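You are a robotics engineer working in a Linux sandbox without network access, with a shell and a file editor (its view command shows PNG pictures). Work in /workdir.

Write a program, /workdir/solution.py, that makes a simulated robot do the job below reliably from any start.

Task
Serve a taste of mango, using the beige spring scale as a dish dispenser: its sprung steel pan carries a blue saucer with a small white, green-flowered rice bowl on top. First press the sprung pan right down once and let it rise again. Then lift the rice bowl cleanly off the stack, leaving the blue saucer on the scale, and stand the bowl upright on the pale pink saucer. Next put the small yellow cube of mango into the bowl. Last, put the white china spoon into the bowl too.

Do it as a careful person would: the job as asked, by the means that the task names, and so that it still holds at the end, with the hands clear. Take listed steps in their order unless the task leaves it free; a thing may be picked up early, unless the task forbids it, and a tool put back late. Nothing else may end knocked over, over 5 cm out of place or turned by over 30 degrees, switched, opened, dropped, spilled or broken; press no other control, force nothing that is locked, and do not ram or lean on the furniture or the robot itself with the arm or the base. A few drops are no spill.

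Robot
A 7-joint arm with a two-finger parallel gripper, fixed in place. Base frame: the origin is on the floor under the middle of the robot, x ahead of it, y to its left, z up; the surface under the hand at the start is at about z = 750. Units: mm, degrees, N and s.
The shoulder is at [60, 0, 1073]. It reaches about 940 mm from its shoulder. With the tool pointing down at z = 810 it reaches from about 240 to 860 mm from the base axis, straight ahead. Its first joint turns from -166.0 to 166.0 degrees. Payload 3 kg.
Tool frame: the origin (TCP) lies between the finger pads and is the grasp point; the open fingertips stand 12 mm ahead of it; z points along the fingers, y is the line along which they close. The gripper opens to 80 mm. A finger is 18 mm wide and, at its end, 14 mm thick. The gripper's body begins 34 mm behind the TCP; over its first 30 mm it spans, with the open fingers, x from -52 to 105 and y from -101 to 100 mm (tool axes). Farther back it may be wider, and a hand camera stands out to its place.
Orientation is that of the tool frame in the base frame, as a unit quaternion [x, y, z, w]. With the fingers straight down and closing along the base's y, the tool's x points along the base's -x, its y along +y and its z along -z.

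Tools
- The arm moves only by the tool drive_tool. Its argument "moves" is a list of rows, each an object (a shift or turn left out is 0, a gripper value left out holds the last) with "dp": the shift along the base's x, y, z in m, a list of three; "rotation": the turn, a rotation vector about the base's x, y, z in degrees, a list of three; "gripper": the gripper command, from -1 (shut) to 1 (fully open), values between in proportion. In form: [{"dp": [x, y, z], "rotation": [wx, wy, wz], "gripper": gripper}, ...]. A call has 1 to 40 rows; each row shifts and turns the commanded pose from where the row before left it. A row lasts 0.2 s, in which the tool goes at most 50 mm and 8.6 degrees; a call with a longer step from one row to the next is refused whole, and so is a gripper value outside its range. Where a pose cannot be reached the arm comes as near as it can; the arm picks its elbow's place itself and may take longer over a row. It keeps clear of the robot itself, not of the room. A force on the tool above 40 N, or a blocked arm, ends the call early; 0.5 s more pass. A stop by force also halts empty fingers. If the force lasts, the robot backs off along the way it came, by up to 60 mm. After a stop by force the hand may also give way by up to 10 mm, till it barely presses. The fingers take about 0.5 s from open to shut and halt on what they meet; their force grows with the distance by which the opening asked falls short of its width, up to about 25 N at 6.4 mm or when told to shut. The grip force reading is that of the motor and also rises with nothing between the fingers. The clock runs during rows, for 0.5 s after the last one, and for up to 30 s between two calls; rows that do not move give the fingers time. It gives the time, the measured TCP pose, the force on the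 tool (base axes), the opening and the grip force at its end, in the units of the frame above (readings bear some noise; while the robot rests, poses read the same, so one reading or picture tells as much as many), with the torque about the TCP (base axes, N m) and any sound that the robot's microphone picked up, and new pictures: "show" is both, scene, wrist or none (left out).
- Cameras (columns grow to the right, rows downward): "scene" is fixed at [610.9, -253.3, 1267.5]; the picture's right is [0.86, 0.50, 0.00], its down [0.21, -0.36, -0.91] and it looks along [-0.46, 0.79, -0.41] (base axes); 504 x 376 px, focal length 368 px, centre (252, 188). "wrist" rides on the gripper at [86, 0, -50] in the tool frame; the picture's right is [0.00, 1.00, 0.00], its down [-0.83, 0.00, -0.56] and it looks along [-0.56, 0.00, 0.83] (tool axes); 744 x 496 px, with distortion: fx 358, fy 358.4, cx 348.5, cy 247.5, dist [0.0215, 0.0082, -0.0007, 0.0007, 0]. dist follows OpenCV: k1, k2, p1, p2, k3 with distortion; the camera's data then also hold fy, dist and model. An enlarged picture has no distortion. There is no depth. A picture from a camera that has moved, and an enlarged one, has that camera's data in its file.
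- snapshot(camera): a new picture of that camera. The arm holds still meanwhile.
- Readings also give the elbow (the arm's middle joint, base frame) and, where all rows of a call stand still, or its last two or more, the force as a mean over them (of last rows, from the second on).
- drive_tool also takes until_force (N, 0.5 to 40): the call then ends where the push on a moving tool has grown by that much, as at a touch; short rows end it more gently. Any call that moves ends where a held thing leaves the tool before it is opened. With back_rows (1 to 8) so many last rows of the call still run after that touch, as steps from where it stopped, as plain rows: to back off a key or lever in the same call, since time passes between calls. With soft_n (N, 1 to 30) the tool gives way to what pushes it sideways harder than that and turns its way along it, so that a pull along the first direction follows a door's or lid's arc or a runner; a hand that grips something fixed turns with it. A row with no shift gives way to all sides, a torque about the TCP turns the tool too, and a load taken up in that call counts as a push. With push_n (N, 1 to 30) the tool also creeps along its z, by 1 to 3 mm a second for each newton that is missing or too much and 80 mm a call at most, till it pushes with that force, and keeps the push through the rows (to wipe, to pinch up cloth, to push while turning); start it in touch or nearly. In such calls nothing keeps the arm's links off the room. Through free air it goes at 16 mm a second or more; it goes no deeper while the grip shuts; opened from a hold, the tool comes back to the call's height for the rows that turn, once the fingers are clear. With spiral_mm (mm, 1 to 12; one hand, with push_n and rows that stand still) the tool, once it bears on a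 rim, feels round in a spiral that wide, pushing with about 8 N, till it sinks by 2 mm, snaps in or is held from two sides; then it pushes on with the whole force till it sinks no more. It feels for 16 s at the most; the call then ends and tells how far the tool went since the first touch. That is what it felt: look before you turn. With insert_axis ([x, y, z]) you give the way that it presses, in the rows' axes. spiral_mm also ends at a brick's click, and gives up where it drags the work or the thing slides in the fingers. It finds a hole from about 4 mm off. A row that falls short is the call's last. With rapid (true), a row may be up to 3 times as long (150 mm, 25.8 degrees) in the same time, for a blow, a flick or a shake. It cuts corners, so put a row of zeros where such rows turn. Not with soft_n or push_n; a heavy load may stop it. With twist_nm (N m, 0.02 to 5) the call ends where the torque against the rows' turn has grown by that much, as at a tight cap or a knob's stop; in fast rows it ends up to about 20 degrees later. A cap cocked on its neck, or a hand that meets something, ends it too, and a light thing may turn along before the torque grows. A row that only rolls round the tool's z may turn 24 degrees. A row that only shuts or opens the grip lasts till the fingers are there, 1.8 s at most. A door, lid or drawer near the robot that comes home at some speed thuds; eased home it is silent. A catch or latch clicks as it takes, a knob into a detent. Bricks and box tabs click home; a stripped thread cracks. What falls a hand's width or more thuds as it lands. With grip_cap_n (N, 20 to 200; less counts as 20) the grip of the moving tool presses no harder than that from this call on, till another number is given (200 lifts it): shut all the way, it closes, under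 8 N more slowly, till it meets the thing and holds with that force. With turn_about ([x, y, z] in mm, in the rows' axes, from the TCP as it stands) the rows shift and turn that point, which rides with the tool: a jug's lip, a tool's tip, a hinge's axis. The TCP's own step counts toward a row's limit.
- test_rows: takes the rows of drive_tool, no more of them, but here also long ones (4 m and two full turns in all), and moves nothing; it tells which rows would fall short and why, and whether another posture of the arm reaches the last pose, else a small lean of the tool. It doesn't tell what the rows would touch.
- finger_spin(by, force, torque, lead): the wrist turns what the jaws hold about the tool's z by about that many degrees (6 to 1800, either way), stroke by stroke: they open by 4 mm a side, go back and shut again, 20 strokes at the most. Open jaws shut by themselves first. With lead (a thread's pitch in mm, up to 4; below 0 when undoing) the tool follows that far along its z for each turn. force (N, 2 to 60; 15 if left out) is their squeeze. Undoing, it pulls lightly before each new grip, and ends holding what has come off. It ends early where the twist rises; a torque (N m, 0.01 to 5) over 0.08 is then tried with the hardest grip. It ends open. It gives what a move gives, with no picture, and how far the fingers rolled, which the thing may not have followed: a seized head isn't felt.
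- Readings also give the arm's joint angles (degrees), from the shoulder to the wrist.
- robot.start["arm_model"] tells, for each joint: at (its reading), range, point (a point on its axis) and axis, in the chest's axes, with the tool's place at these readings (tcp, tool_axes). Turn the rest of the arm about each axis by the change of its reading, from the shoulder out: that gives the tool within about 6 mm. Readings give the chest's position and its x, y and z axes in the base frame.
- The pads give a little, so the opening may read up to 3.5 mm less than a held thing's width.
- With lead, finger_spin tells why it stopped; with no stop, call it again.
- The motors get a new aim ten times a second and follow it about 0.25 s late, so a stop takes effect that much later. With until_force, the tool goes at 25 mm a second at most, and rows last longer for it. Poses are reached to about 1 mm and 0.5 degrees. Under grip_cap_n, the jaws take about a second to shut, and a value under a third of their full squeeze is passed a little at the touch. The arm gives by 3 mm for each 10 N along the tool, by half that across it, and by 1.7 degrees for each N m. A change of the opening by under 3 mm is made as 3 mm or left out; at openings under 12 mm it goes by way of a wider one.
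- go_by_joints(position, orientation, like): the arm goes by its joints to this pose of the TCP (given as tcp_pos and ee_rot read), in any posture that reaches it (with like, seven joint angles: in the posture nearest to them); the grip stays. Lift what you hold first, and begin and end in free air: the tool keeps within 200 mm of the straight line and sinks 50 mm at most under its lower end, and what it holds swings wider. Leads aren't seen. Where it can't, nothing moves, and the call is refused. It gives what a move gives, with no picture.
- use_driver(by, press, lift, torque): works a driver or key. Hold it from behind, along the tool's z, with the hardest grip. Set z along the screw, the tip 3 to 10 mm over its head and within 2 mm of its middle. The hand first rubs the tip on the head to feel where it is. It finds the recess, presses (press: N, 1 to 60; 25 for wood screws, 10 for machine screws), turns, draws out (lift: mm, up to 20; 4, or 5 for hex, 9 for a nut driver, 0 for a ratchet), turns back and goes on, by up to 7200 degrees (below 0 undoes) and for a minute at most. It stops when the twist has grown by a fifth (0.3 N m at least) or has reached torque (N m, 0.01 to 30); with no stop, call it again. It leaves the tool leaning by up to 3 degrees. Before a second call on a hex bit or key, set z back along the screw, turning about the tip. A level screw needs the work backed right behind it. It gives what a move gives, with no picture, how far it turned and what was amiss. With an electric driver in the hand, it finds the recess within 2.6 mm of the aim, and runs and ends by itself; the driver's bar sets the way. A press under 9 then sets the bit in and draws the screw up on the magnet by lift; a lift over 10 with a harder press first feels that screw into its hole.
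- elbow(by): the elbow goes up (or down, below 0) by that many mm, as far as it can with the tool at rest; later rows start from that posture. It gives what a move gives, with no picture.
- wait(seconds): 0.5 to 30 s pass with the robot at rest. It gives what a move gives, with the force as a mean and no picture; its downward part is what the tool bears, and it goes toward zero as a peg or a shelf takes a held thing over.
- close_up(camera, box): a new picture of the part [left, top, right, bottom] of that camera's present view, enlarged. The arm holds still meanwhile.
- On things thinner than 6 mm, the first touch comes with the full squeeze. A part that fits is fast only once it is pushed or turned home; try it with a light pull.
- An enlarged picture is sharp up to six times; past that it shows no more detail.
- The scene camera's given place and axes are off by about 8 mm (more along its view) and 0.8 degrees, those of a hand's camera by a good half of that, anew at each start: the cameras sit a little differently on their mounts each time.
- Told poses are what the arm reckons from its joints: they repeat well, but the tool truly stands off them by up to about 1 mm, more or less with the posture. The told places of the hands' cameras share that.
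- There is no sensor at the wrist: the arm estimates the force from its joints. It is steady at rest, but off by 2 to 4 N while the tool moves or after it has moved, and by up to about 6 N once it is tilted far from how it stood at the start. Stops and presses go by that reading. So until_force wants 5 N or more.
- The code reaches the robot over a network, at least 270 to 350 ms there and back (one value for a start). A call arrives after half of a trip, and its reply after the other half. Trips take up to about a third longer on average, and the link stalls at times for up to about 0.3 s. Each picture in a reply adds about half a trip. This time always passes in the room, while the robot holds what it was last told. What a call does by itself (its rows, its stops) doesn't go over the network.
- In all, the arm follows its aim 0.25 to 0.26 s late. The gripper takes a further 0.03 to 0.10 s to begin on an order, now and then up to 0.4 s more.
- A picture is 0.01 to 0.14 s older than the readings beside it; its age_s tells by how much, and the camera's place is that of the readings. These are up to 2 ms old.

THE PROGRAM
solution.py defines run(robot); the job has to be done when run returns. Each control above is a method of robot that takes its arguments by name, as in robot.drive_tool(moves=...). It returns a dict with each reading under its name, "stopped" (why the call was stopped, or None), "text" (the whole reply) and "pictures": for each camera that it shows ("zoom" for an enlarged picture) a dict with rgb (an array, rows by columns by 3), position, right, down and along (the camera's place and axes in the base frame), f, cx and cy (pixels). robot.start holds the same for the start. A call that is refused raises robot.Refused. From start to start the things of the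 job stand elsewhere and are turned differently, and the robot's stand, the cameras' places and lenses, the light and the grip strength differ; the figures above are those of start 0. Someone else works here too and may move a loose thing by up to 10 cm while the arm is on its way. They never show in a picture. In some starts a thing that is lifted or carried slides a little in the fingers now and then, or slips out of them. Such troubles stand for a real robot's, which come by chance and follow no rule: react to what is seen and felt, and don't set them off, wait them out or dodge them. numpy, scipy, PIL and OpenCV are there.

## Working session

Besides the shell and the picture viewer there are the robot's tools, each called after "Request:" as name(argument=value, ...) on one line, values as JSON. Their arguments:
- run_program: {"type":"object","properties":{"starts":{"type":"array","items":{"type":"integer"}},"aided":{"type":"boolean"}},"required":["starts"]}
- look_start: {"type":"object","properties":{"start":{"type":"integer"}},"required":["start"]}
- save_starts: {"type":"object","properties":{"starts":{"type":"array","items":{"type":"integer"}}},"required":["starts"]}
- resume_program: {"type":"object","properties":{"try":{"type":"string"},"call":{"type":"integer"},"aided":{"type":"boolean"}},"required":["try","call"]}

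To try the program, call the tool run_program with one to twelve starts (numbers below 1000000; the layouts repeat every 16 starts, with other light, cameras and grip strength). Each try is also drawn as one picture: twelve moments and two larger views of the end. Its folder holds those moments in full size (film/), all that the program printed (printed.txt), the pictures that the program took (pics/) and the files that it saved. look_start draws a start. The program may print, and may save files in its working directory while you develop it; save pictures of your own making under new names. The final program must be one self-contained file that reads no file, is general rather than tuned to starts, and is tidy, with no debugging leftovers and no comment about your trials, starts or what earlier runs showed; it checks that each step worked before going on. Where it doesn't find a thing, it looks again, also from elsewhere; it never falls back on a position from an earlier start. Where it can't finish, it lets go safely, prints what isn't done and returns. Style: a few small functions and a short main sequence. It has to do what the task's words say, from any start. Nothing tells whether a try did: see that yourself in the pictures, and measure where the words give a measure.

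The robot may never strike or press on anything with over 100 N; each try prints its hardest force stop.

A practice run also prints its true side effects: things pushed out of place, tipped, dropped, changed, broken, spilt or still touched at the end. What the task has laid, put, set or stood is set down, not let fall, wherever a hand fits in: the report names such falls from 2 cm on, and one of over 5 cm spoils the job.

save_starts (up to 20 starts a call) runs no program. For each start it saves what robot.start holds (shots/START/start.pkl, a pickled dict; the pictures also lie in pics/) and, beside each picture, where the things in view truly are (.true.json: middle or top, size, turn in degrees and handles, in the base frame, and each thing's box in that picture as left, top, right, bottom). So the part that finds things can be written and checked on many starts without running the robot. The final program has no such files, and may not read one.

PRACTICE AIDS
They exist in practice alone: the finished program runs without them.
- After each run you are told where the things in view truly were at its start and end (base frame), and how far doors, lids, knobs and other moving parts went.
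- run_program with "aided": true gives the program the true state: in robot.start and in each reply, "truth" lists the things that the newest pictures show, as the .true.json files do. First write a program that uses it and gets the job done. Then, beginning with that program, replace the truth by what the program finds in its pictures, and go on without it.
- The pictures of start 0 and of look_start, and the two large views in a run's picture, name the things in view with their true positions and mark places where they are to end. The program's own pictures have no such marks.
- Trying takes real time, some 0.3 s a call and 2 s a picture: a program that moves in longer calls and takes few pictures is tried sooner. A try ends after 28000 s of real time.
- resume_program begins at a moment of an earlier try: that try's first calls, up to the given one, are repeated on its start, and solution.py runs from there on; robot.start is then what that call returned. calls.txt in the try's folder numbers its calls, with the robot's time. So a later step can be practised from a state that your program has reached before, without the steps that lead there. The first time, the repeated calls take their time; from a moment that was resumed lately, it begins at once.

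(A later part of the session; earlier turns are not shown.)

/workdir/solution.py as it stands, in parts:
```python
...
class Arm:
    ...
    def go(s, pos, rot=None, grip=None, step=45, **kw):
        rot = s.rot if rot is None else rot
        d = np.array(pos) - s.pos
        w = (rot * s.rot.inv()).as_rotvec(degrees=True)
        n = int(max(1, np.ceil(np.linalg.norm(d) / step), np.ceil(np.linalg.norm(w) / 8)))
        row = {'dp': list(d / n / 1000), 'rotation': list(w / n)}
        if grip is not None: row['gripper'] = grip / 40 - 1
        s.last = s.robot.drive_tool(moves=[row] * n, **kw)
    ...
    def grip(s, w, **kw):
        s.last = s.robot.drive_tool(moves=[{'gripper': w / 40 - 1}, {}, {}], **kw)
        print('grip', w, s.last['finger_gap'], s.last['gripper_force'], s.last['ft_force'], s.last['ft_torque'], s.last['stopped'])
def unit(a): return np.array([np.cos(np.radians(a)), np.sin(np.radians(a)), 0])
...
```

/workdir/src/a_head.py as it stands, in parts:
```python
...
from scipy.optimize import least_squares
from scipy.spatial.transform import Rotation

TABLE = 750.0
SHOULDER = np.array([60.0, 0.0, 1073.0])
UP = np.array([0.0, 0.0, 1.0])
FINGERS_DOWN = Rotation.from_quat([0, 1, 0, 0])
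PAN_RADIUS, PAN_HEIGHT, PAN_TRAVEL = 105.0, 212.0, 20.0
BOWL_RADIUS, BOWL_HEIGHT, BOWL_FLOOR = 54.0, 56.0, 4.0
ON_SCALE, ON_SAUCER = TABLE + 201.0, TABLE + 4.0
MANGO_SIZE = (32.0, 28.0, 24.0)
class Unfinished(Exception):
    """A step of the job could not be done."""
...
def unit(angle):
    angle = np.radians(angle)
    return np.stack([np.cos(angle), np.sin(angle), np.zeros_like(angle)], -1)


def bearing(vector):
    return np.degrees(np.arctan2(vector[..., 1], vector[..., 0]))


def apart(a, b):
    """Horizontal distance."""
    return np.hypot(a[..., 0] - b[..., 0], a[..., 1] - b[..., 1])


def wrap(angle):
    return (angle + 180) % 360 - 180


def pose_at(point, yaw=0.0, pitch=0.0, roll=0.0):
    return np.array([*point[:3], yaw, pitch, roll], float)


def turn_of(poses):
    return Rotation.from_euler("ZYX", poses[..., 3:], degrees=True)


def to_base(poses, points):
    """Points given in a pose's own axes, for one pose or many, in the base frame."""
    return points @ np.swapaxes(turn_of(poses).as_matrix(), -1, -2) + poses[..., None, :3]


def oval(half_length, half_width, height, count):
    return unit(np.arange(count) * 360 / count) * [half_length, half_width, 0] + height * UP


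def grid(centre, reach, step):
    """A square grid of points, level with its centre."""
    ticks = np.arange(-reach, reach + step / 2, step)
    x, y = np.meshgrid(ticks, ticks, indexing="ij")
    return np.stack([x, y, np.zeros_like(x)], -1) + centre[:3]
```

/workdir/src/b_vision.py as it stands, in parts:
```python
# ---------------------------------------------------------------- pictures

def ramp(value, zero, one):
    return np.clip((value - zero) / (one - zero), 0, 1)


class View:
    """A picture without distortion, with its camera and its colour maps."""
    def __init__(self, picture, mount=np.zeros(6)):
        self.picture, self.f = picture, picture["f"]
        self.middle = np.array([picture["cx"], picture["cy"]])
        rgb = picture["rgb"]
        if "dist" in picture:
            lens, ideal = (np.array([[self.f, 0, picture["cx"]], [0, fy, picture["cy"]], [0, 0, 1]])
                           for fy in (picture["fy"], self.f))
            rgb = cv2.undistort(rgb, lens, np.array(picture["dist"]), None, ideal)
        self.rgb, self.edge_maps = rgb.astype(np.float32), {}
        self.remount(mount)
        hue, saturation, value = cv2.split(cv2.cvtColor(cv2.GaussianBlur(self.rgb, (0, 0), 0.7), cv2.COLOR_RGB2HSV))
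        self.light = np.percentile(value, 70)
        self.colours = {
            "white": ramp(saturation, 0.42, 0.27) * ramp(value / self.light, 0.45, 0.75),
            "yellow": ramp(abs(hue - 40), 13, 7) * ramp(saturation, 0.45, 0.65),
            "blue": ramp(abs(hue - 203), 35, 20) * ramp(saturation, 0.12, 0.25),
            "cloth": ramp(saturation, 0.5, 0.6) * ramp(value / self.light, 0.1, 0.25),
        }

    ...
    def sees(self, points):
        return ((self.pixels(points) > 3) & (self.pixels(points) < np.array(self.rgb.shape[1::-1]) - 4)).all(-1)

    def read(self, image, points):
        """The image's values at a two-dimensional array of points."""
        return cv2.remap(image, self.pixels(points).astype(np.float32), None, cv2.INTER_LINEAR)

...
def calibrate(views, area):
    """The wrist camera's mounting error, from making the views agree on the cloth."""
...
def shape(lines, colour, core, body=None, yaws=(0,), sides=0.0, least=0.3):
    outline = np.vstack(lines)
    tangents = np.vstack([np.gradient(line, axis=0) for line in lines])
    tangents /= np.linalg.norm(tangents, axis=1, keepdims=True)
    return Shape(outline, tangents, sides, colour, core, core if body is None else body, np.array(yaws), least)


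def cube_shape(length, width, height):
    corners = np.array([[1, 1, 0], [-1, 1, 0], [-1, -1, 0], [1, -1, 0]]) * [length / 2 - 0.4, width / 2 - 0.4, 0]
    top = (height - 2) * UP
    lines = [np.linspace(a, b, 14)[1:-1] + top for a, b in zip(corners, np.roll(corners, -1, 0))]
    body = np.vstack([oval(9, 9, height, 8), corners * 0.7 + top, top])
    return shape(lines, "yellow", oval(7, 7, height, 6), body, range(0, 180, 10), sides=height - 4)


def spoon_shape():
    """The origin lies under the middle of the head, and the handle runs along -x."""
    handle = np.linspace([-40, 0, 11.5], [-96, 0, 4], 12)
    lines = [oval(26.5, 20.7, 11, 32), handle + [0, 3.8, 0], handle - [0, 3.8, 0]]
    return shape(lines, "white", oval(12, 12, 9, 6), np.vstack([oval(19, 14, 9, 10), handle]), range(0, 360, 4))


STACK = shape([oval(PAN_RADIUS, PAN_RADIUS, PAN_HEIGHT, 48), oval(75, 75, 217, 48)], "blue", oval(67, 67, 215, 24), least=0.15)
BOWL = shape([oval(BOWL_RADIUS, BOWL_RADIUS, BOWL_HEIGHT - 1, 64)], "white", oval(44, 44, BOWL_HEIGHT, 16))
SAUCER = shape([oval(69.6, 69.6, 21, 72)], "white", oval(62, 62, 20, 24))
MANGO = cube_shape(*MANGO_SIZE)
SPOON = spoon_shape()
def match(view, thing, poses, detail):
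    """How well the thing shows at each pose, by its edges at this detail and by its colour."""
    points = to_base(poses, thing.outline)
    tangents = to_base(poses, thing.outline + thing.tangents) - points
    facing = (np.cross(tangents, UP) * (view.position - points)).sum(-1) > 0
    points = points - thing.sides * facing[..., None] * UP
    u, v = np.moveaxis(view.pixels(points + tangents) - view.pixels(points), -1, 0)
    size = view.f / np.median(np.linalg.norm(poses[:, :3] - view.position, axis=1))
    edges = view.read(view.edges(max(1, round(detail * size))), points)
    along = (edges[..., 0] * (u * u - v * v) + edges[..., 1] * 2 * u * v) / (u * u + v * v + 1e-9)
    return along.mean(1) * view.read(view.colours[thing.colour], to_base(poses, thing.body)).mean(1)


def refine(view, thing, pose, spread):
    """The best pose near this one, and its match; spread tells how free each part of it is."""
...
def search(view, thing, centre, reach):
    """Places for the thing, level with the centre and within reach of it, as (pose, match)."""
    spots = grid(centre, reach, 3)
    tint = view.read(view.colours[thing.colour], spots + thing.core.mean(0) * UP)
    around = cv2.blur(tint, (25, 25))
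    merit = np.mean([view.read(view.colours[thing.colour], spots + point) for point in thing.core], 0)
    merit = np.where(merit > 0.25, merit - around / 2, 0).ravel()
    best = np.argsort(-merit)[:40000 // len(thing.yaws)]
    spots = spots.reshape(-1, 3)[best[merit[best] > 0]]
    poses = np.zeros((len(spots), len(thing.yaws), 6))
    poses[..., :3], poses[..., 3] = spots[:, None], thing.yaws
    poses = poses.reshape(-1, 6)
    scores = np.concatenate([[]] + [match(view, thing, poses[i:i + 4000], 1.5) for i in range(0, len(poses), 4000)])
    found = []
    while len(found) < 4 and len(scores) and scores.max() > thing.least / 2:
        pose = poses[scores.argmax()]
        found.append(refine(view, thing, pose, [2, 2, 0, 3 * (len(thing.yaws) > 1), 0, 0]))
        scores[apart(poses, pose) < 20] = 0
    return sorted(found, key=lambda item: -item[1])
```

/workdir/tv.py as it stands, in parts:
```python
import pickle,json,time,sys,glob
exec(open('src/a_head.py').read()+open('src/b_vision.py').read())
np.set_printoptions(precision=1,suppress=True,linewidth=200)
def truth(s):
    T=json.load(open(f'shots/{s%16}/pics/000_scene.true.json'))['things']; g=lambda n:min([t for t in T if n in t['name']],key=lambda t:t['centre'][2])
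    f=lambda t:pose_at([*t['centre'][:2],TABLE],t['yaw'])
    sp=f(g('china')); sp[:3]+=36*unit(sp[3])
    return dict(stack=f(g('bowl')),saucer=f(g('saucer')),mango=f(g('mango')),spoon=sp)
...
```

View /workdir/v/a.png

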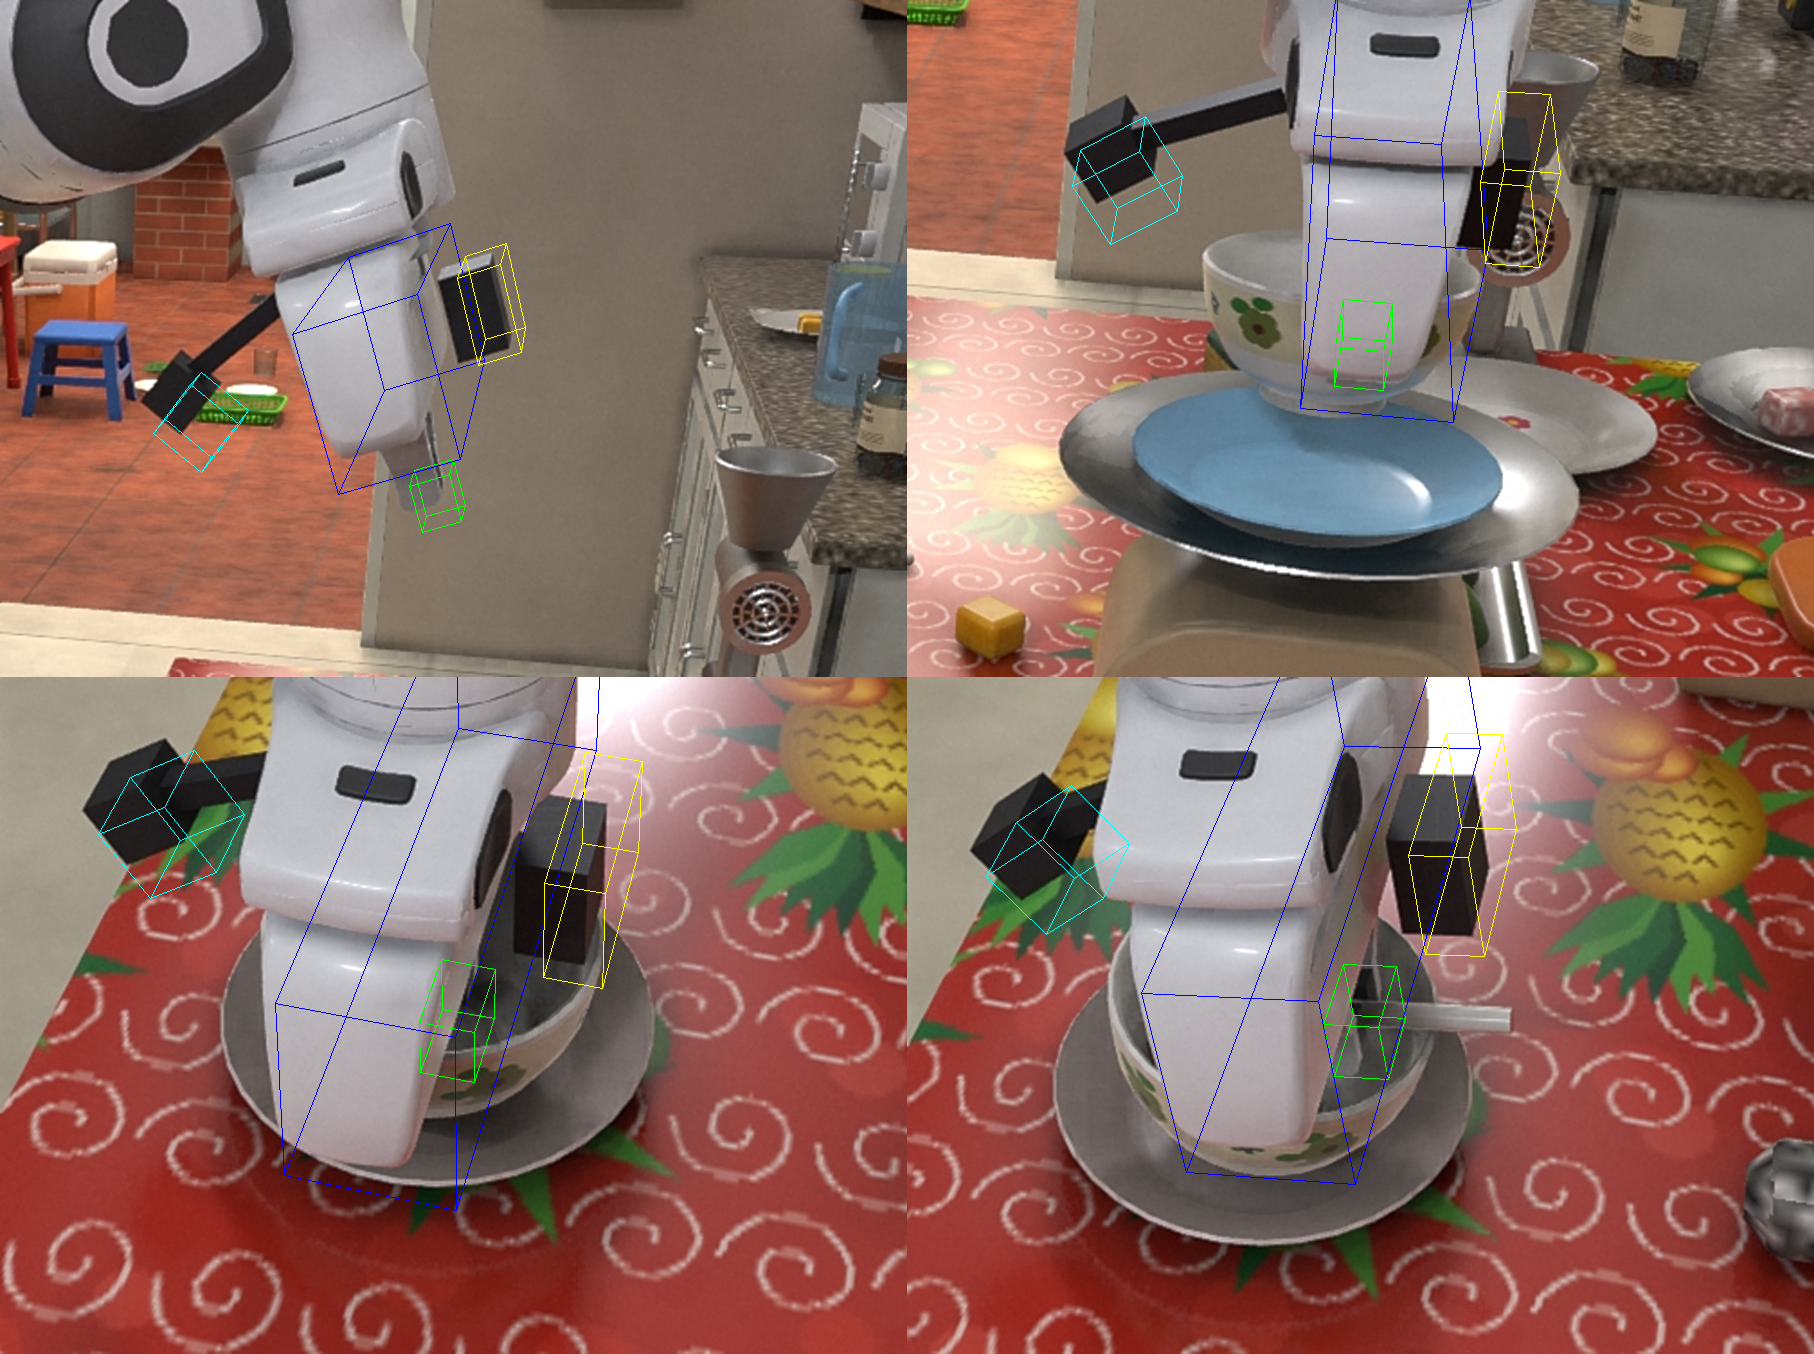

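```bash
cd /workdir; python3 - <<'E'
s=open('src/a_head.py').read()
s=s.replace('''def oval(''','''def matrix(poses):
    result = np.zeros(poses.shape[:-1] + (4, 4))
    result[..., :3, :3], result[..., :3, 3], result[..., 3, 3] = turn_of(poses).as_matrix(), poses[..., :3], 1
    return result


def hand_pose(matrices):
    """Poses from matrices, with each yaw counted within the wrist's span of turn."""
    angles = Rotation.from_matrix(matrices[..., :3, :3]).as_euler("ZYX", degrees=True)
    middle = bearing(matrices[..., :3, 3] - SHOULDER) + WRIST_MIDDLE
    angles[..., 0] = middle + wrap(angles[..., 0] - middle)
    return np.concatenate([matrices[..., :3, 3], angles], -1)


def oval(''')
s=s.replace('''
PAN_RADIUS,''','''WRIST_MIDDLE, WRIST_SPAN = 55.0, 140.0

SCALE_HALF_WIDTH, SCALE_HEIGHT = 70.0, 170.0
PAN_RADIUS,''')
s=s.replace("from scipy.spatial.transform","from scipy.spatial import cKDTree\nfrom scipy.spatial.transform")
open('src/a_head.py','w').write(s)
s=open('src/b_vision.py').read()
s=s.replace('''            rgb = cv2.undistort(rgb, lens, np.array(picture["dist"]), None, ideal)
''','''            maps = cv2.initUndistortRectifyMap(lens, np.array(picture["dist"]), None, ideal, rgb.shape[1::-1], cv2.CV_32FC1)
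            rgb = cv2.remap(rgb, *maps, cv2.INTER_LINEAR, borderMode=cv2.BORDER_REPLICATE)
''')
s=s.replace("        self.light = np.percentile(value, 70)\n","        self.hue, self.light = hue, np.percentile(value, 70)\n")
s=s.replace('''    return along.mean(1) * view.read(view.colours[thing.colour], to_base(poses, thing.body)).mean(1)
''','''    body = to_base(poses, thing.body)
    scores = along.mean(1) * view.read(view.colours[thing.colour], body).mean(1)
    if thing.colour == "yellow":  # printed fruit is shaded, the mango is of one hue
        scores /= 1 + (view.read(view.hue, body).std(1) / 3) ** 2
    return scores
''')
s=s.replace('''"blue", oval(67, 67, 215, 24), least=0.15)''','''"blue", oval(67, 67, 215, 24), least=0.17)''')
s=s.replace("range(0, 360, 4))","range(0, 360, 4), least=0.66)").replace("sides=height - 4)","sides=height - 4, least=0.33)")
s=s.replace("oval(62, 62, 20, 24))","oval(62, 62, 20, 24), least=0.42)").replace("oval(44, 44, BOWL_HEIGHT, 16))","oval(44, 44, BOWL_HEIGHT, 16), least=0.42)")
s=s.replace("scores.max() > thing.least / 2","scores.max() > thing.least / 3")
s+='''def best_place(views, thing, centre, reach, not_at=()):
    """The thing's pose by its best match in these views, or None."""
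    found = [(score, pose) for view in views for pose, score in search(view, thing, centre, reach)
             if score > thing.least and all(apart(pose, spot) > 15 for spot in not_at)]
    return max(found, key=lambda item: item[0])[1] if found else None


'''
open('src/b_vision.py','w').write(s)
E
cat > src/c_plan.py <<'E'
# ---------------------------------------------------------------- keeping clear

def columns(spots, heights):
    """Points that fill upright columns standing on the table."""
    return np.vstack([spots[heights >= level] * [1, 1, 0] + (TABLE + level) * UP for level in range(4, 200, 8)])


def bare_cloth(views, points):
    return np.max([view.read(view.colours["cloth"], points) for view in views], 0)


def scale_points(views, stack):
    """The scale's pan and its square body, turned to fit the patch of cloth that it hides."""
    square = grid(np.zeros(3), SCALE_HALF_WIDTH, 7).reshape(-1, 3)
    footprints = to_base(np.array([pose_at(stack, yaw) for yaw in range(0, 90, 2)]), square)
    footprint = footprints[bare_cloth(views, footprints).mean(1).argmin()]
    pan = [oval(radius, radius, height, 90) + stack[:3]
           for radius, height in ((PAN_RADIUS, PAN_HEIGHT), (90, 204), (70, 196), (75, 219), (40, 200))]
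    return np.vstack([columns(footprint, np.full(len(footprint), SCALE_HEIGHT))] + pan)


def clutter_points(views, area, known):
    """Whatever else hides the cloth, as high as the views agree on it; known holds (pose, radius) to leave out."""
    bare = ndimage.binary_opening(ndimage.binary_closing(bare_cloth(views, area) > 0.5, iterations=2), iterations=3)
    table = cv2.fillConvexPoly(np.zeros(bare.shape, np.uint8), cv2.convexHull(cv2.findNonZero(bare.astype(np.uint8))), 1)
    hidden = ndimage.binary_fill_holes(~bare & ndimage.binary_erosion(table, iterations=12))
    for pose, radius in known:
        hidden &= apart(area, pose) > radius
    hidden = ndimage.binary_opening(hidden, iterations=4)
    levels, costs = np.arange(8, 160, 8), []
    for level in levels:
        layer = area + level * UP
        shots = [np.where(view.sees(layer)[..., None], view.read(view.rgb, layer) / view.light, np.nan) for view in views]
        gaps = [cv2.blur(np.nan_to_num(abs(a - b).sum(2), nan=1), (11, 11)) for a, b in combinations(shots, 2)]
        costs.append(np.min(gaps, 0) + level / 2000)
    heights = ndimage.median_filter(levels[np.argmin(costs, 0)], 9) + 4
    keep = (slice(None, None, 3),) * 2
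    return columns(area[keep][hidden[keep]], heights[keep][hidden[keep]])


def balls(xs, ys, zs, radius):
    return np.array([[x, y, z, radius] for x, y, z in product(xs, ys, zs)], float)


# Balls that wrap the hand, in the axes of its pose: body, box, camera, stalk and wrist.
HAND = np.vstack([
    balls([0], np.linspace(-82, 82, 11), [52], 20), balls([0], np.linspace(-76, 76, 8), [76], 28),
    balls([40], [-8, 8], [67, 80], 16), balls([-92], [0], [59], 17), balls([-68], [0], [70], 10),
    balls([-48], [0], [79], 10), balls([0], [-60, 60], [128], 32), balls([0], [0], [125, 165, 205, 250], 48),
])


def forearm_balls(poses):
    """Centres of balls that wrap the forearm, with the elbow up and leaning a little to the right."""
    def direction(vector):
        return vector / np.linalg.norm(vector, axis=-1, keepdims=True)

    back = turn_of(poses).as_matrix()[..., 2]
    flange, elbow = poses[:, :3] + 207 * back, SHOULDER + 200 * UP
    for _ in range(3):
        left = direction(np.cross(elbow - flange, back))
        wrist = flange + 88 * np.cross(back, left)
        line, span = direction(wrist - SHOULDER), np.linalg.norm(wrist - SHOULDER, axis=1, keepdims=True)
        along = np.minimum((span ** 2 + 327 ** 2 - 393 ** 2) / (2 * span), 327)
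        right = direction(np.cross(line, UP))
        elbow = SHOULDER + along * line + np.sqrt(327 ** 2 - along ** 2) * (0.95 * np.cross(right, line) + 0.3 * right)
    return np.stack([wrist + up * direction(elbow - wrist) + side * left
                     for up, side in ((0, 0), (0, 70), (80, 70), (160, 50), (220, 0), (300, 0))], 1)


def clearance(obstacles, poses, opening, load):
    """The gap between the arm, with the balls of its load, and the nearest obstacle, for each pose."""
    fingers = balls([0], [-opening / 2 - 7, opening / 2 + 7], [-5, 8, 22], 4)
    parts = np.vstack([HAND, fingers, load])
    centres = np.concatenate([to_base(poses, parts[:, :3]), forearm_balls(poses)], 1)
    radii = np.r_[parts[:, 3], [56] * 6]
    gaps = obstacles.query(centres, distance_upper_bound=100)[0] - radii
    over_table = centres[:, :len(HAND), 2] - HAND[:, 3] - TABLE
    return np.minimum(gaps.min(1), over_table.min(1) + 6)


def spaced(path, step, turn):
    """The path's poses after the first, at most step and turn apart, with a pause at each corner."""
    poses = []
    for a, b in zip(path, path[1:]):
        count = int(np.ceil(max(np.linalg.norm(b[:3] - a[:3]) / step, abs(b[3:] - a[3:]).sum() / turn)))
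        if count:
            poses += [*np.linspace(a, b, count + 1)[1:], b]
    return np.array(poses[:-1] or path[-1:])


def routes(start, end, stack):
    """Ways between two poses, the short and low ones first: straight, round the scale or over it."""
    def outside(pose, berth):
        return pose + pose_at(max(0, berth - apart(pose, stack)) * unit(bearing(pose - stack)))

    for height, berth in product((0, TABLE + 160, TABLE + 340), (0, 220, 280, 340)):
        first, last = outside(start, berth), outside(end, berth)
        between = [outside(pose, berth) for pose in np.linspace(first, last, 5)] if berth else [first.copy(), last.copy()]
        for pose in between:
            pose[2] = max(start[2], end[2], height)
        yield [start, first, *between, last, end]


E
cat > src/d_arm.py <<'E'
# ---------------------------------------------------------------- the arm and its surroundings

def rows_for(poses):
    turns = turn_of(poses[1:]) * turn_of(poses[:-1]).inv()
    return [{"dp": (shift / 1000).tolist(), "rotation": turn.tolist()}
            for shift, turn in zip(np.diff(poses[:, :3], axis=0), turns.as_rotvec(degrees=True))]


class Arm:
    """The robot, with what it knows of its camera, its load and the things around it."""

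    def __init__(self, robot):
        self.robot, self.reading, self.mount = robot, robot.start, np.zeros(6)
        self.fixed, self.places, self.mistaken = np.zeros((0, 3)), {}, []
        self.load, self.taken_at = NO_LOAD, None

    @property
    def pose(self):
        frame = np.eye(4)
        frame[:3, :3] = (Rotation.from_quat(self.reading["ee_rot"]) * FINGERS_DOWN.inv()).as_matrix()
        frame[:3, 3] = self.reading["tcp_pos"]
        return hand_pose(frame)

    def look(self):
        return View(self.robot.snapshot(camera="wrist")["pictures"]["wrist"], self.mount)

    def grip(self, opening):
        rows = [{"gripper": float(np.clip(opening / 40 - 1, -1, 1))}, {}, {}]
        self.reading = self.robot.drive_tool(moves=rows)

    def holds(self):
        return self.reading["finger_gap"] > 1.2 and self.reading["gripper_force"] > 1.2

    def follow(self, path, step=30, **options):
        """Go through these poses; False if something stopped the hand."""
        rows = rows_for(np.vstack([self.pose, spaced([self.pose, *path], step, 7.5)]))
        for first in range(0, len(rows), 40):
            self.reading = self.robot.drive_tool(moves=rows[first:first + 40], **options)
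            if self.reading["stopped"]:
                return False
        return True

    def shift(self, height, step=10, **options):
        return self.follow([self.pose + pose_at(height * UP)], step, **options)

    def obstacles(self, without=None):
        things = [to_base(pose, BULK[name]) for name, pose in self.places.items() if name in BULK and name != without]
        return cKDTree(np.vstack([self.fixed] + things))

    def route(self, end):
        """The first way to this pose that keeps clear, or else the clearest."""
        obstacles, opening, ranked = self.obstacles(), self.reading["finger_gap"], []
        enough = min(25, clearance(obstacles, np.array([self.pose, end]), opening, self.load).min() - 2)
        for path in routes(self.pose, end, self.places["stack"]):
            gap = clearance(obstacles, spaced(path, 20, 10), opening, self.load).min()
            ranked.append((min(gap, enough), path))
            if gap >= enough:
                break
        return max(ranked, key=lambda item: item[0])[1]

    def travel(self, end):
        return self.follow(self.route(end)[1:], 25 if len(self.load) else 40)

    def choose(self, goals, hovers, costs, opening, without=None):
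        """Of these poses for the hand, the clearest and handiest that the arm reaches: (hover, goal)."""
        off_middle = abs(goals[:, 3] - bearing(goals - SHOULDER) - WRIST_MIDDLE)
        obstacles = self.obstacles(without)
        gaps = np.min([clearance(obstacles, poses, opening, NO_LOAD) for poses in np.linspace(goals, hovers, 3)], 0)
        turning = abs(goals[:, 3:] - self.pose[3:]).sum(1)
        merits = np.minimum(gaps, 22) - costs - turning / 60 - 2 * (turning > 8) - ramp(off_middle, 100, 140) * 3
        usable = [i for i in np.argsort(-merits) if gaps[i] > -3 and off_middle[i] < WRIST_SPAN]
        for i in usable[:12]:
            trial = self.robot.test_rows(moves=rows_for(np.array([*self.route(hovers[i]), goals[i]])))
            if "would fall short" not in trial:
                return hovers[i], goals[i]
        raise Unfinished("the hand has no clear way to it")


E
cat > src/e_job.py <<'E'
# ---------------------------------------------------------------- looking round

SHAPES = {"bowl": BOWL, "saucer": SAUCER, "mango": MANGO, "spoon": SPOON}

# Viewpoints as (bearing from the scale's, distance from the base, yaw from the scale's bearing, pitch).
VIEWPOINTS = ((-32, 560, 12, 15), (-4, 480, -30, 10), (8, 620, 85, 15), (30, 560, -10, 15))
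VIEW_HEIGHT = TABLE + 440


def viewpoints(stack):
    return [pose_at(distance * unit(bearing(stack) + side) + VIEW_HEIGHT * UP, bearing(stack) + yaw, pitch)
            for side, distance, yaw, pitch in VIEWPOINTS]


def work_area(stack):
    """The middle of the part of the table between the scale and the robot, and its reach."""
    return stack[:3] - 160 * unit(bearing(stack)), 560


def find_scale(arm):
    """Look for the pan with the blue saucer, first where the start's pictures suggest it."""
    everywhere = TABLE * UP, 950
    hint = best_place([View(picture) for picture in arm.robot.start["pictures"].values()],
                      STACK._replace(least=0.08), *everywhere)
    sweep = bearing(arm.pose) + np.array([0, -30, 30, -60, 60, -90, 90])
    for angle in ([] if hint is None else [bearing(hint)]) + [*sweep[abs(sweep) < 130]]:
        arm.follow([pose_at(570 * unit(angle) + (VIEW_HEIGHT + 40) * UP, angle)], 40)
        view = arm.look()
        stack = best_place([view], STACK, *everywhere)
        if stack is not None:
            return stack, view
    raise Unfinished("the scale was not found")


def survey(arm):
    """Calibrate the wrist camera and map the scale, the things of the job and all else."""
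    stack, view = find_scale(arm)
    views = [view]
    for pose in viewpoints(stack):
        arm.follow([pose], 40)
        views.append(arm.look())
    middle, reach = work_area(stack)
    arm.mount = calibrate(views, grid(middle, reach, 1.5))
    stack = best_place(views, STACK, stack, 45)
    if stack is None:
        raise Unfinished("the scale was not found again")
    found = {name: best_place(views, SHAPES[name], middle, reach) for name in ("saucer", "mango", "spoon")}
    found.update(stack=stack, bowl=pose_at([*stack[:2], ON_SCALE]))
    arm.places = {name: pose for name, pose in found.items() if pose is not None}
    known = [(arm.places[name], radius) for name, radius in (("stack", 125), ("saucer", 85), ("spoon", 36)) if name in arm.places]
    arm.fixed = np.vstack([scale_points(views, stack), clutter_points(views, grid(middle, reach, 2), known)])


def locate(arm, name):
    """Search for a thing from every viewpoint, and once more from higher up."""
    stack = arm.places["stack"]
    regions = [work_area(stack)] + [(pose_at([*stack[:2], ON_SCALE]), 60)] * (name == "bowl")
    for offset in ([0, 0, 0, 0, 0, 0], [-30, -30, 50, 20, -8, 0]):
        views = []
        for pose in viewpoints(stack):
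            arm.travel(pose + offset)
            views.append(arm.look())
        for centre, reach in regions:
            place = best_place(views, SHAPES[name], centre, reach, [spot for thing, spot in arm.mistaken if thing == name])
            if place is not None:
                arm.places[name] = place
                return
    raise Unfinished(f"the {name} was not found")


def line_up(arm, name, plan):
    """Hover by a thing until a fresh picture confirms the plan for it: (hover, goal), or None on losing the load."""
    view = None
    for _ in range(8):
        if name not in arm.places:
            locate(arm, name)
            view = None
        hover, goal = plan(arm.places[name], view)
        if view and np.linalg.norm(hover[:3] - arm.pose[:3]) < 12 and abs(hover[3:] - arm.pose[3:]).sum() < 12:
            return hover, goal
        arrived = arm.travel(hover)
        if len(arm.load) and not arm.holds():
            return None
        view = arm.look() if arrived else None
        if view:
            expected = arm.places.pop(name)
            seen = best_place([view], SHAPES[name], expected, 120)
            if seen is None:
                arm.mistaken.append((name, expected))
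            else:
                arm.places[name] = seen
    raise Unfinished(f"the hand could not be lined up with the {name}")


# ---------------------------------------------------------------- the steps

def press_pan(arm):
    """Press the pan's rim with shut fingers until it stops, and let it rise."""
    stack = arm.places["stack"]
    heading = bearing(stack)
    touch = pose_at(stack[:3] - 96 * unit(heading) + (PAN_HEIGHT + 17) * UP, heading, -20)
    arm.grip(0)
    if not (arm.travel(touch + pose_at(80 * UP)) and arm.follow([touch + pose_at(8 * UP)], 10, until_force=8)):
        raise Unfinished("the way to the pan is blocked")
    slack = arm.reading["ft_force"][2]
    arm.follow([touch - pose_at(15 * UP)], 3)
    heights = [arm.pose[2]]
    while len(heights) < 14 and arm.reading["ft_force"][2] - slack < 30:
        arm.shift(-1.5)
        heights.append(arm.pose[2])
        print("press", round(touch[2] - heights[-1], 1), arm.reading["ft_force"][2] - slack)
        if len(heights) > 2 and heights[-3] - heights[-1] < 1.2 and touch[2] - heights[-1] > PAN_TRAVEL - 3:
            break
    pushed = arm.reading["ft_force"][2] - slack
    arm.follow([touch + pose_at(10 * UP)], 4)
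    arm.follow([touch + pose_at(90 * UP)])
    if pushed < 8 or touch[2] - min(heights) < PAN_TRAVEL - 4:
        raise Unfinished("the pan did not go right down")


def bowl_grasps():
    """One finger in and one out of the rim, leaning with the wall."""
    return [(pose_at(47.5 * unit(yaw - 90 * side) + 44 * UP, yaw, 0, 15 * side), 0)
            for yaw, side in product(range(0, 360, 12), (1, -1))]


def mango_grasps():
    """Across two faces if there is room, leaning or a little askew if there is not."""
    return [(pose_at(shift * unit(face + skew) + 19 * UP, face + skew, pitch),
             abs(skew) / 3 + abs(pitch) / 6 + abs(shift) / 2 + face % 180 / 90)
            for face, skew, pitch, shift in product((0, 90, 180, 270), (0, -12, 12, -24, 24),
                                                    (0, -10, -18, -25, 10, 20, 30, 45), (0, -6, 6))]


def spoon_grasps():
    """On the handle near the head, best with half the lean that it will have in the bowl."""
    return [(pose_at([-along, 0, 15.5 + abs(roll) / 6], yaw, pitch, roll),
             abs(pitch + 10 * np.cos(np.radians(yaw))) / 6 + abs(roll) / 3 + (along - 44) / 3)
            for along, yaw, pitch, roll in product((44, 54), (0, 180), range(-20, 41, 10), (0, -10, 10, -20, 20))]


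def bowl_goals(saucer, hold):
    """Upright in the middle of the saucer."""
    feet = np.array([pose_at([*saucer[:2], ON_SAUCER], yaw) for yaw in range(0, 360, 12)])
    return hand_pose(matrix(feet) @ hold), 0


def mango_goals(bowl, hold):
    """Just over the bowl's floor, with the fingers straight down."""
    ahead = np.linalg.solve(hold, [0, 0, MANGO_SIZE[2] / 2, 1])[0]
    hands = [pose_at(bowl[:3] - ahead * unit(yaw) + (BOWL_FLOOR + 22) * UP, yaw) for yaw in range(0, 360, 12)]
    return hand_pose(matrix(np.array(hands))), 0


def spoon_goals(bowl, hold):
    """The head down over the mango and the handle over the rim."""
    options = list(product(range(0, 360, 12), ((20, 30), (10, 41))))
    heads = np.array([pose_at(bowl[:3] + 11 * unit(yaw) + height * UP, yaw, pitch) for yaw, (pitch, height) in options])
    return hand_pose(matrix(heads) @ hold), (20 - heads[:, 4]) / 2


def bowl_served(arm, view):
    saucer = best_place([view], SAUCER._replace(least=0.25), arm.places["saucer"], 24)
    return saucer is not None and apart(saucer, arm.places["bowl"]) < 14


def mango_served(arm, view):
    inside = arm.places["bowl"][:3] + (BOWL_FLOOR + 20) * UP + np.array([oval(r, r, 0, 12) for r in (5, 12, 19)])
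    return view.read(view.colours["yellow"], inside).mean() > 0.25


def spoon_served(arm, view):
    pose, score = refine(view, SPOON, arm.places["spoon"], [5, 5, 3, 6, 3, 5])
    print("spoon served", pose, score)
    return score > 0.3 and apart(pose, arm.places["bowl"]) < 35


# opening: for the approach; leaning: approached along the fingers; play: how it may slide in them;
# sink: how far past its goal it is lowered to feel its support; slack: how far the fingers open to let go.
Item = namedtuple("Item", "name target grasps goals served opening leaning play sink slack")
SERVE_BOWL = Item("bowl", "saucer", bowl_grasps, bowl_goals, bowl_served, 34, False, [4, 4, 2, 0, 2, 2], 6, 22)
SERVE_MANGO = Item("mango", "bowl", mango_grasps, mango_goals, mango_served, 48, True, None, 0, 6)
SERVE_SPOON = Item("spoon", "bowl", spoon_grasps, spoon_goals, spoon_served, 26, True, [3, 3, 2, 2, 4, 5], 3, 12)


def squeeze_lightly(arm):
    """Narrow the grip by small steps until the soft mango just presses back."""
    for opening in np.arange(40, 18, -3.1):
        arm.grip(opening)
        if arm.reading["gripper_force"] > 0.8:
            break
    if arm.reading["gripper_force"] < 3:
        arm.grip(opening + 4)
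        arm.grip(opening - 1.3)


def pick(arm, item):
    """Grasp and lift the item; gives the hand's frame in the item's, or None."""
    grasps, costs = map(np.array, zip(*item.grasps()))

    def plan(place, view):
        goals = hand_pose(matrix(place) @ matrix(grasps))
        back = turn_of(goals).apply(UP) if item.leaning else UP[None]
        return arm.choose(goals, goals + np.pad(HOVER * back, ((0, 0), (0, 3))), costs, item.opening, item.name)

    arm.grip(item.opening)
    hover, goal = line_up(arm, item.name, plan)
    arm.follow([hover])
    if not arm.follow([goal], 5, until_force=7) and np.linalg.norm(arm.pose[:3] - goal[:3]) > 4:
        arm.follow([hover], 10)
        return None
    squeeze_lightly(arm) if item is SERVE_MANGO else arm.grip(0)
    place = arm.places[item.name]
    hold = np.linalg.inv(matrix(place)) @ matrix(arm.pose)
    if arm.holds():
        arm.follow([hover], 8)
    if not arm.holds():
        arm.grip(item.opening)
        arm.follow([hover], 10)
        return None
    bulk = to_base(hand_pose(np.linalg.inv(hold)), BULK[item.name][::5])
    arm.load, arm.taken_at = np.pad(bulk, ((0, 0), (0, 1))), (hover, goal)
    del arm.places[item.name]
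    return hold


def let_go(arm, slack):
    arm.grip(arm.reading["finger_gap"] + slack)
    arm.load = NO_LOAD
    arm.shift(HOVER)


def put(arm, item, hold):
    """Carry the item to its target and set it down there; False if it was lost on the way."""
    def plan(target, view):
        nonlocal hold
        if view and item.play:
            held = hand_pose(matrix(arm.pose) @ np.linalg.inv(hold))
            pose, score = refine(view, SHAPES[item.name], held, item.play)
            print("held", pose - held, score)
            if score > 0.35:
                hold = np.linalg.inv(matrix(pose)) @ matrix(arm.pose)
        goals, costs = item.goals(target, hold)
        return arm.choose(goals, goals + pose_at(HOVER * UP), costs, arm.reading["finger_gap"],
                          item.target if item is SERVE_MANGO else None)

    for _ in range(3):
        lined_up = line_up(arm, item.target, plan)
        if lined_up is None:
            return False
        hover, goal = lined_up
        arm.follow([hover])
        if arm.follow([goal + pose_at(14 * UP)], 5, until_force=6):
            arm.follow([goal - pose_at(item.sink * UP)], 2, until_force=5)
        if arm.pose[2] - goal[2] < 14 or not arm.holds():
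            arm.places[item.name] = hand_pose(matrix(arm.pose) @ np.linalg.inv(hold))
            let_go(arm, item.slack)
            return True
        arm.follow([hover], 10)
    raise Unfinished(f"the {item.name} could not be set down")


def is_served(arm, item):
    """Look at the bowl where it now stands and tell whether the item has ended up right."""
    view = arm.look()
    bowl = best_place([view], BOWL, pose_at([*arm.places["bowl"][:2], ON_SAUCER]), 60)
    if bowl is None:
        return False
    arm.places["bowl"] = bowl
    return item.served(arm, view)


def serve(arm, item):
    for _ in range(6):
        hold = pick(arm, item)
        if hold is None:
            continue
        if put(arm, item, hold) and is_served(arm, item):
            return
        arm.load = NO_LOAD
        arm.places.pop(item.name, None)
    raise Unfinished(f"the {item.name} kept going astray")


def withdraw(arm):
    """Put back whatever is still held, and take the hand clear."""
    if len(arm.load) and arm.holds():
        hover, goal = arm.taken_at
        arm.travel(hover)
        arm.follow([goal], 4, until_force=6)
        let_go(arm, 15)
    if "stack" in arm.places:
        arm.travel(viewpoints(arm.places["stack"])[1])


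def run(robot):
    arm = Arm(robot)
    steps = [
        ("look over the table", survey),
        ("press the pan down", press_pan),
        ("stand the bowl on the pink saucer", lambda arm: serve(arm, SERVE_BOWL)),
        ("put the mango into the bowl", lambda arm: serve(arm, SERVE_MANGO)),
        ("put the spoon into the bowl", lambda arm: serve(arm, SERVE_SPOON)),
    ]
    try:
        while steps:
            steps[0][1](arm)
            steps.pop(0)
        print("Done: the bowl stands on the pink saucer with the mango and the spoon in it.")
    except (Unfinished, robot.Refused) as trouble:
        print(f"Stopped, as {trouble}. Not done: {'; '.join(name for name, _ in steps)}.")
    withdraw(arm)
E
python3 - <<'E'
s=open('/workdir/src/c_plan.py').read()
s=s.replace('''

def forearm_balls''','''NO_LOAD = np.zeros((0, 4))
HOVER = 75.0

# Points on the loose things, in their own axes.
BULK = {
    "bowl": np.vstack([oval(radius, radius, height, 48) for radius, height in ((BOWL_RADIUS, BOWL_HEIGHT), (47, 28), (25, 0))]),
    "saucer": oval(70, 70, 22, 60),
    "mango": np.vstack([MANGO.outline, MANGO.outline * [1, 1, 0]]),
    "spoon": SPOON.outline,
}


def forearm_balls''')
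open('/workdir/src/c_plan.py','w').write(s)
E
cat > src/z_dev.py <<'E'


# ---- development logging
import pickle, time
np.set_printoptions(precision=1, suppress=True, linewidth=200)
LOG = []
def _wrap(owner, name, show):
    fn = getattr(owner, name) if owner else globals()[name]
    def inner(*a, **k):
        r = fn(*a, **k); m = show(r, *a, **k)
        if m: OUT.append(m)
        return r
    setattr(owner, name, inner) if owner else globals().__setitem__(name, inner)
OUT = []
_print = print
def print(*a):
    OUT.append(' '.join(map(str, a)))
    if str(a[0]).startswith(('Done', 'Stopped')): _print(*a)
_names = {id(v.outline): k for k, v in dict(SHAPES, stack=STACK).items()}
def _look(r, arm):
    p = dict(r.picture); p['rgb'] = cv2.imencode('.jpg', p['rgb'][..., ::-1], [1, 97])[1]
    LOG.append((len(LOG), arm.pose, p, arm.mount.copy())); return f'look #{len(LOG) - 1}'
_wrap(Arm, 'look', _look)
_wrap(Arm, 'follow', lambda r, arm, path, *a, **k: f"t{arm.reading['clock']} go({len(path)}) {path[-1]} err {(arm.pose - path[-1])[:3]} F {arm.reading['ft_force']} gap {arm.reading['finger_gap']} {arm.reading['gripper_force']} q {np.round(arm.reading['joint angles']).astype(int)} {arm.reading['stopped'] or ''} " + ' '.join(l for l in arm.reading['text'].splitlines() if l.startswith(('sound', 'out of', 'heard', 'micro'))))
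_wrap(Arm, 'grip', lambda r, arm, o: f"grip {o:.1f}: {arm.reading['finger_gap']} {arm.reading['gripper_force']}")
_wrap(Arm, 'choose', lambda r, arm, g, h, c, o, w=None: f"choose {r[1]} gap {clearance(arm.obstacles(w), r[1][None], o, NO_LOAD)}")
_wrap(None, 'search', lambda r, v, th, c, reach: f"  search {_names[id(th.outline)]}: " + '; '.join(f'{p[:4]} {s:.2f}' for p, s in r[:2]))
_wrap(None, 'survey', lambda r, arm: f"SURVEY {arm.mount} {arm.places}")
for _n in ('pick', 'put', 'is_served'):
    _wrap(None, _n, lambda r, arm, item, *a, _n=_n: f"== {_n} {item.name}: {r is not None and r is not False and bool(np.any(r))}")
_wrap(None, 'locate', lambda r, arm, name: f"== located {name} {arm.places[name]}")
_run = run
def run(robot):
    try: _run(robot)
    finally:
        pickle.dump(LOG, open('log.pkl', 'wb')); open('out.txt', 'w').write('\n'.join(OUT) + '\n')
        _print([o for o in OUT if o.startswith('==') and 'True' not in o])
E
cat > build.sh <<'E'
#!/bin/bash
cd /workdir
cat src/[a-e]_*.py > final.py
if [ "$1" = final ]; then cp final.py solution.py; else cat final.py src/z_dev.py > solution.py; fi
python3 -c "import solution"
E
chmod +x build.sh; ./build.sh; cat > tc.py <<'E'
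import pickle,time,sys
from final import *
from tv import truth
np.set_printoptions(precision=1,suppress=True,linewidth=200)
def hmap(P,mid,reach):
    im=np.zeros((int(reach)+1,int(reach)+1),np.uint8)
    for p in P[np.argsort(P[:,2])]:
        i,j=((p[:2]-mid[:2]+reach)/2).astype(int); im[max(i-2,0):i+2,max(j-2,0):j+2]=min(255,(p[2]-TABLE)*1.2+20)
    return im
def picture(views,P,mid,reach):
    v=views[-1]; area=grid(mid,reach,2)
    base=np.max([v.read(v.rgb,area) for v in views[1:3]],0).astype(np.uint8)[...,::-1]//2
    h=hmap(P,mid,reach); col=cv2.applyColorMap(h,cv2.COLORMAP_JET); base[h>0]=col[h>0]; return base
if __name__=='__main__':
  ims=[]
  for s in (28,30,4):
    st,L=pickle.load(open(f'data/survey_{s}.pkl','rb')); T=truth(s); views=[View(l[3]) for l in L]
    mid,reach=work_area(T['stack']); calibrate(views,grid(mid,reach,1.5)); t=time.time()
    P=np.vstack([scale_points(views,T['stack']),clutter_points(views,grid(mid,reach,2),[(T['stack'],125),(T['saucer'],85),(T['spoon'],36)])]); print(len(P),time.time()-t)
    ims.append(picture(views,P,mid,reach))
    class R:
        start=dict(tcp_pos=[300,400,1200],ee_rot=[0,1,0,0],finger_gap=48)
        def test_rows(s,moves): return {}
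    arm=Arm(R()); arm.fixed=P; arm.places=dict(T)
    for item in (SERVE_MANGO,SERVE_SPOON):
        grasps,costs=map(np.array,zip(*item.grasps())); goals=hand_pose(matrix(T[item.name])@matrix(grasps)); back=turn_of(goals).apply(UP); t=time.time()
        h,g=arm.choose(goals,goals+np.pad(HOVER*back,((0,0),(0,3))),costs,item.opening,item.name)
        r=arm.route(h); print(item.name,T[item.name],g,clearance(arm.obstacles(item.name),np.array([g,h]),item.opening,NO_LOAD),len(r),clearance(arm.obstacles(),spaced(r,20,10),48,NO_LOAD).min(),time.time()-t)
  cv2.imwrite('v/a.png',np.hstack(ims))
  print(forearm_balls(np.array([[51,683,766,104,-10,0.],[316.6,419.6,1241.3,0,0,0]]))[:,[0,1,5]])
E
python3 tc.py
```

```text
30723 4.449703693389893Traceback (most recent call last):
  File "/workdir/tc.py", line 27, in <module>
    h,g=arm.choose(goals,goals+np.pad(HOVER*back,((0,0),(0,3))),costs,item.opening,item.name)
        ~~~~~~~~~~^^^^^^^^^^^^^^^^^^^^^^^^^^^^^^^^^^^^^^^^^^^^^^^^^^^^^^^^^^^^^^^^^^^^^^^^^^^
  File "/workdir/final.py", line 451, in choose
    off_middle = abs(goals[:, 3] - bearing(goals - SHOULDER) - WRIST_MIDDLE)
                                           ~~~~~~^~~~~~~~~~
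ValueError: operands could not be broadcast together with shapes (480,6) (3,) 
```

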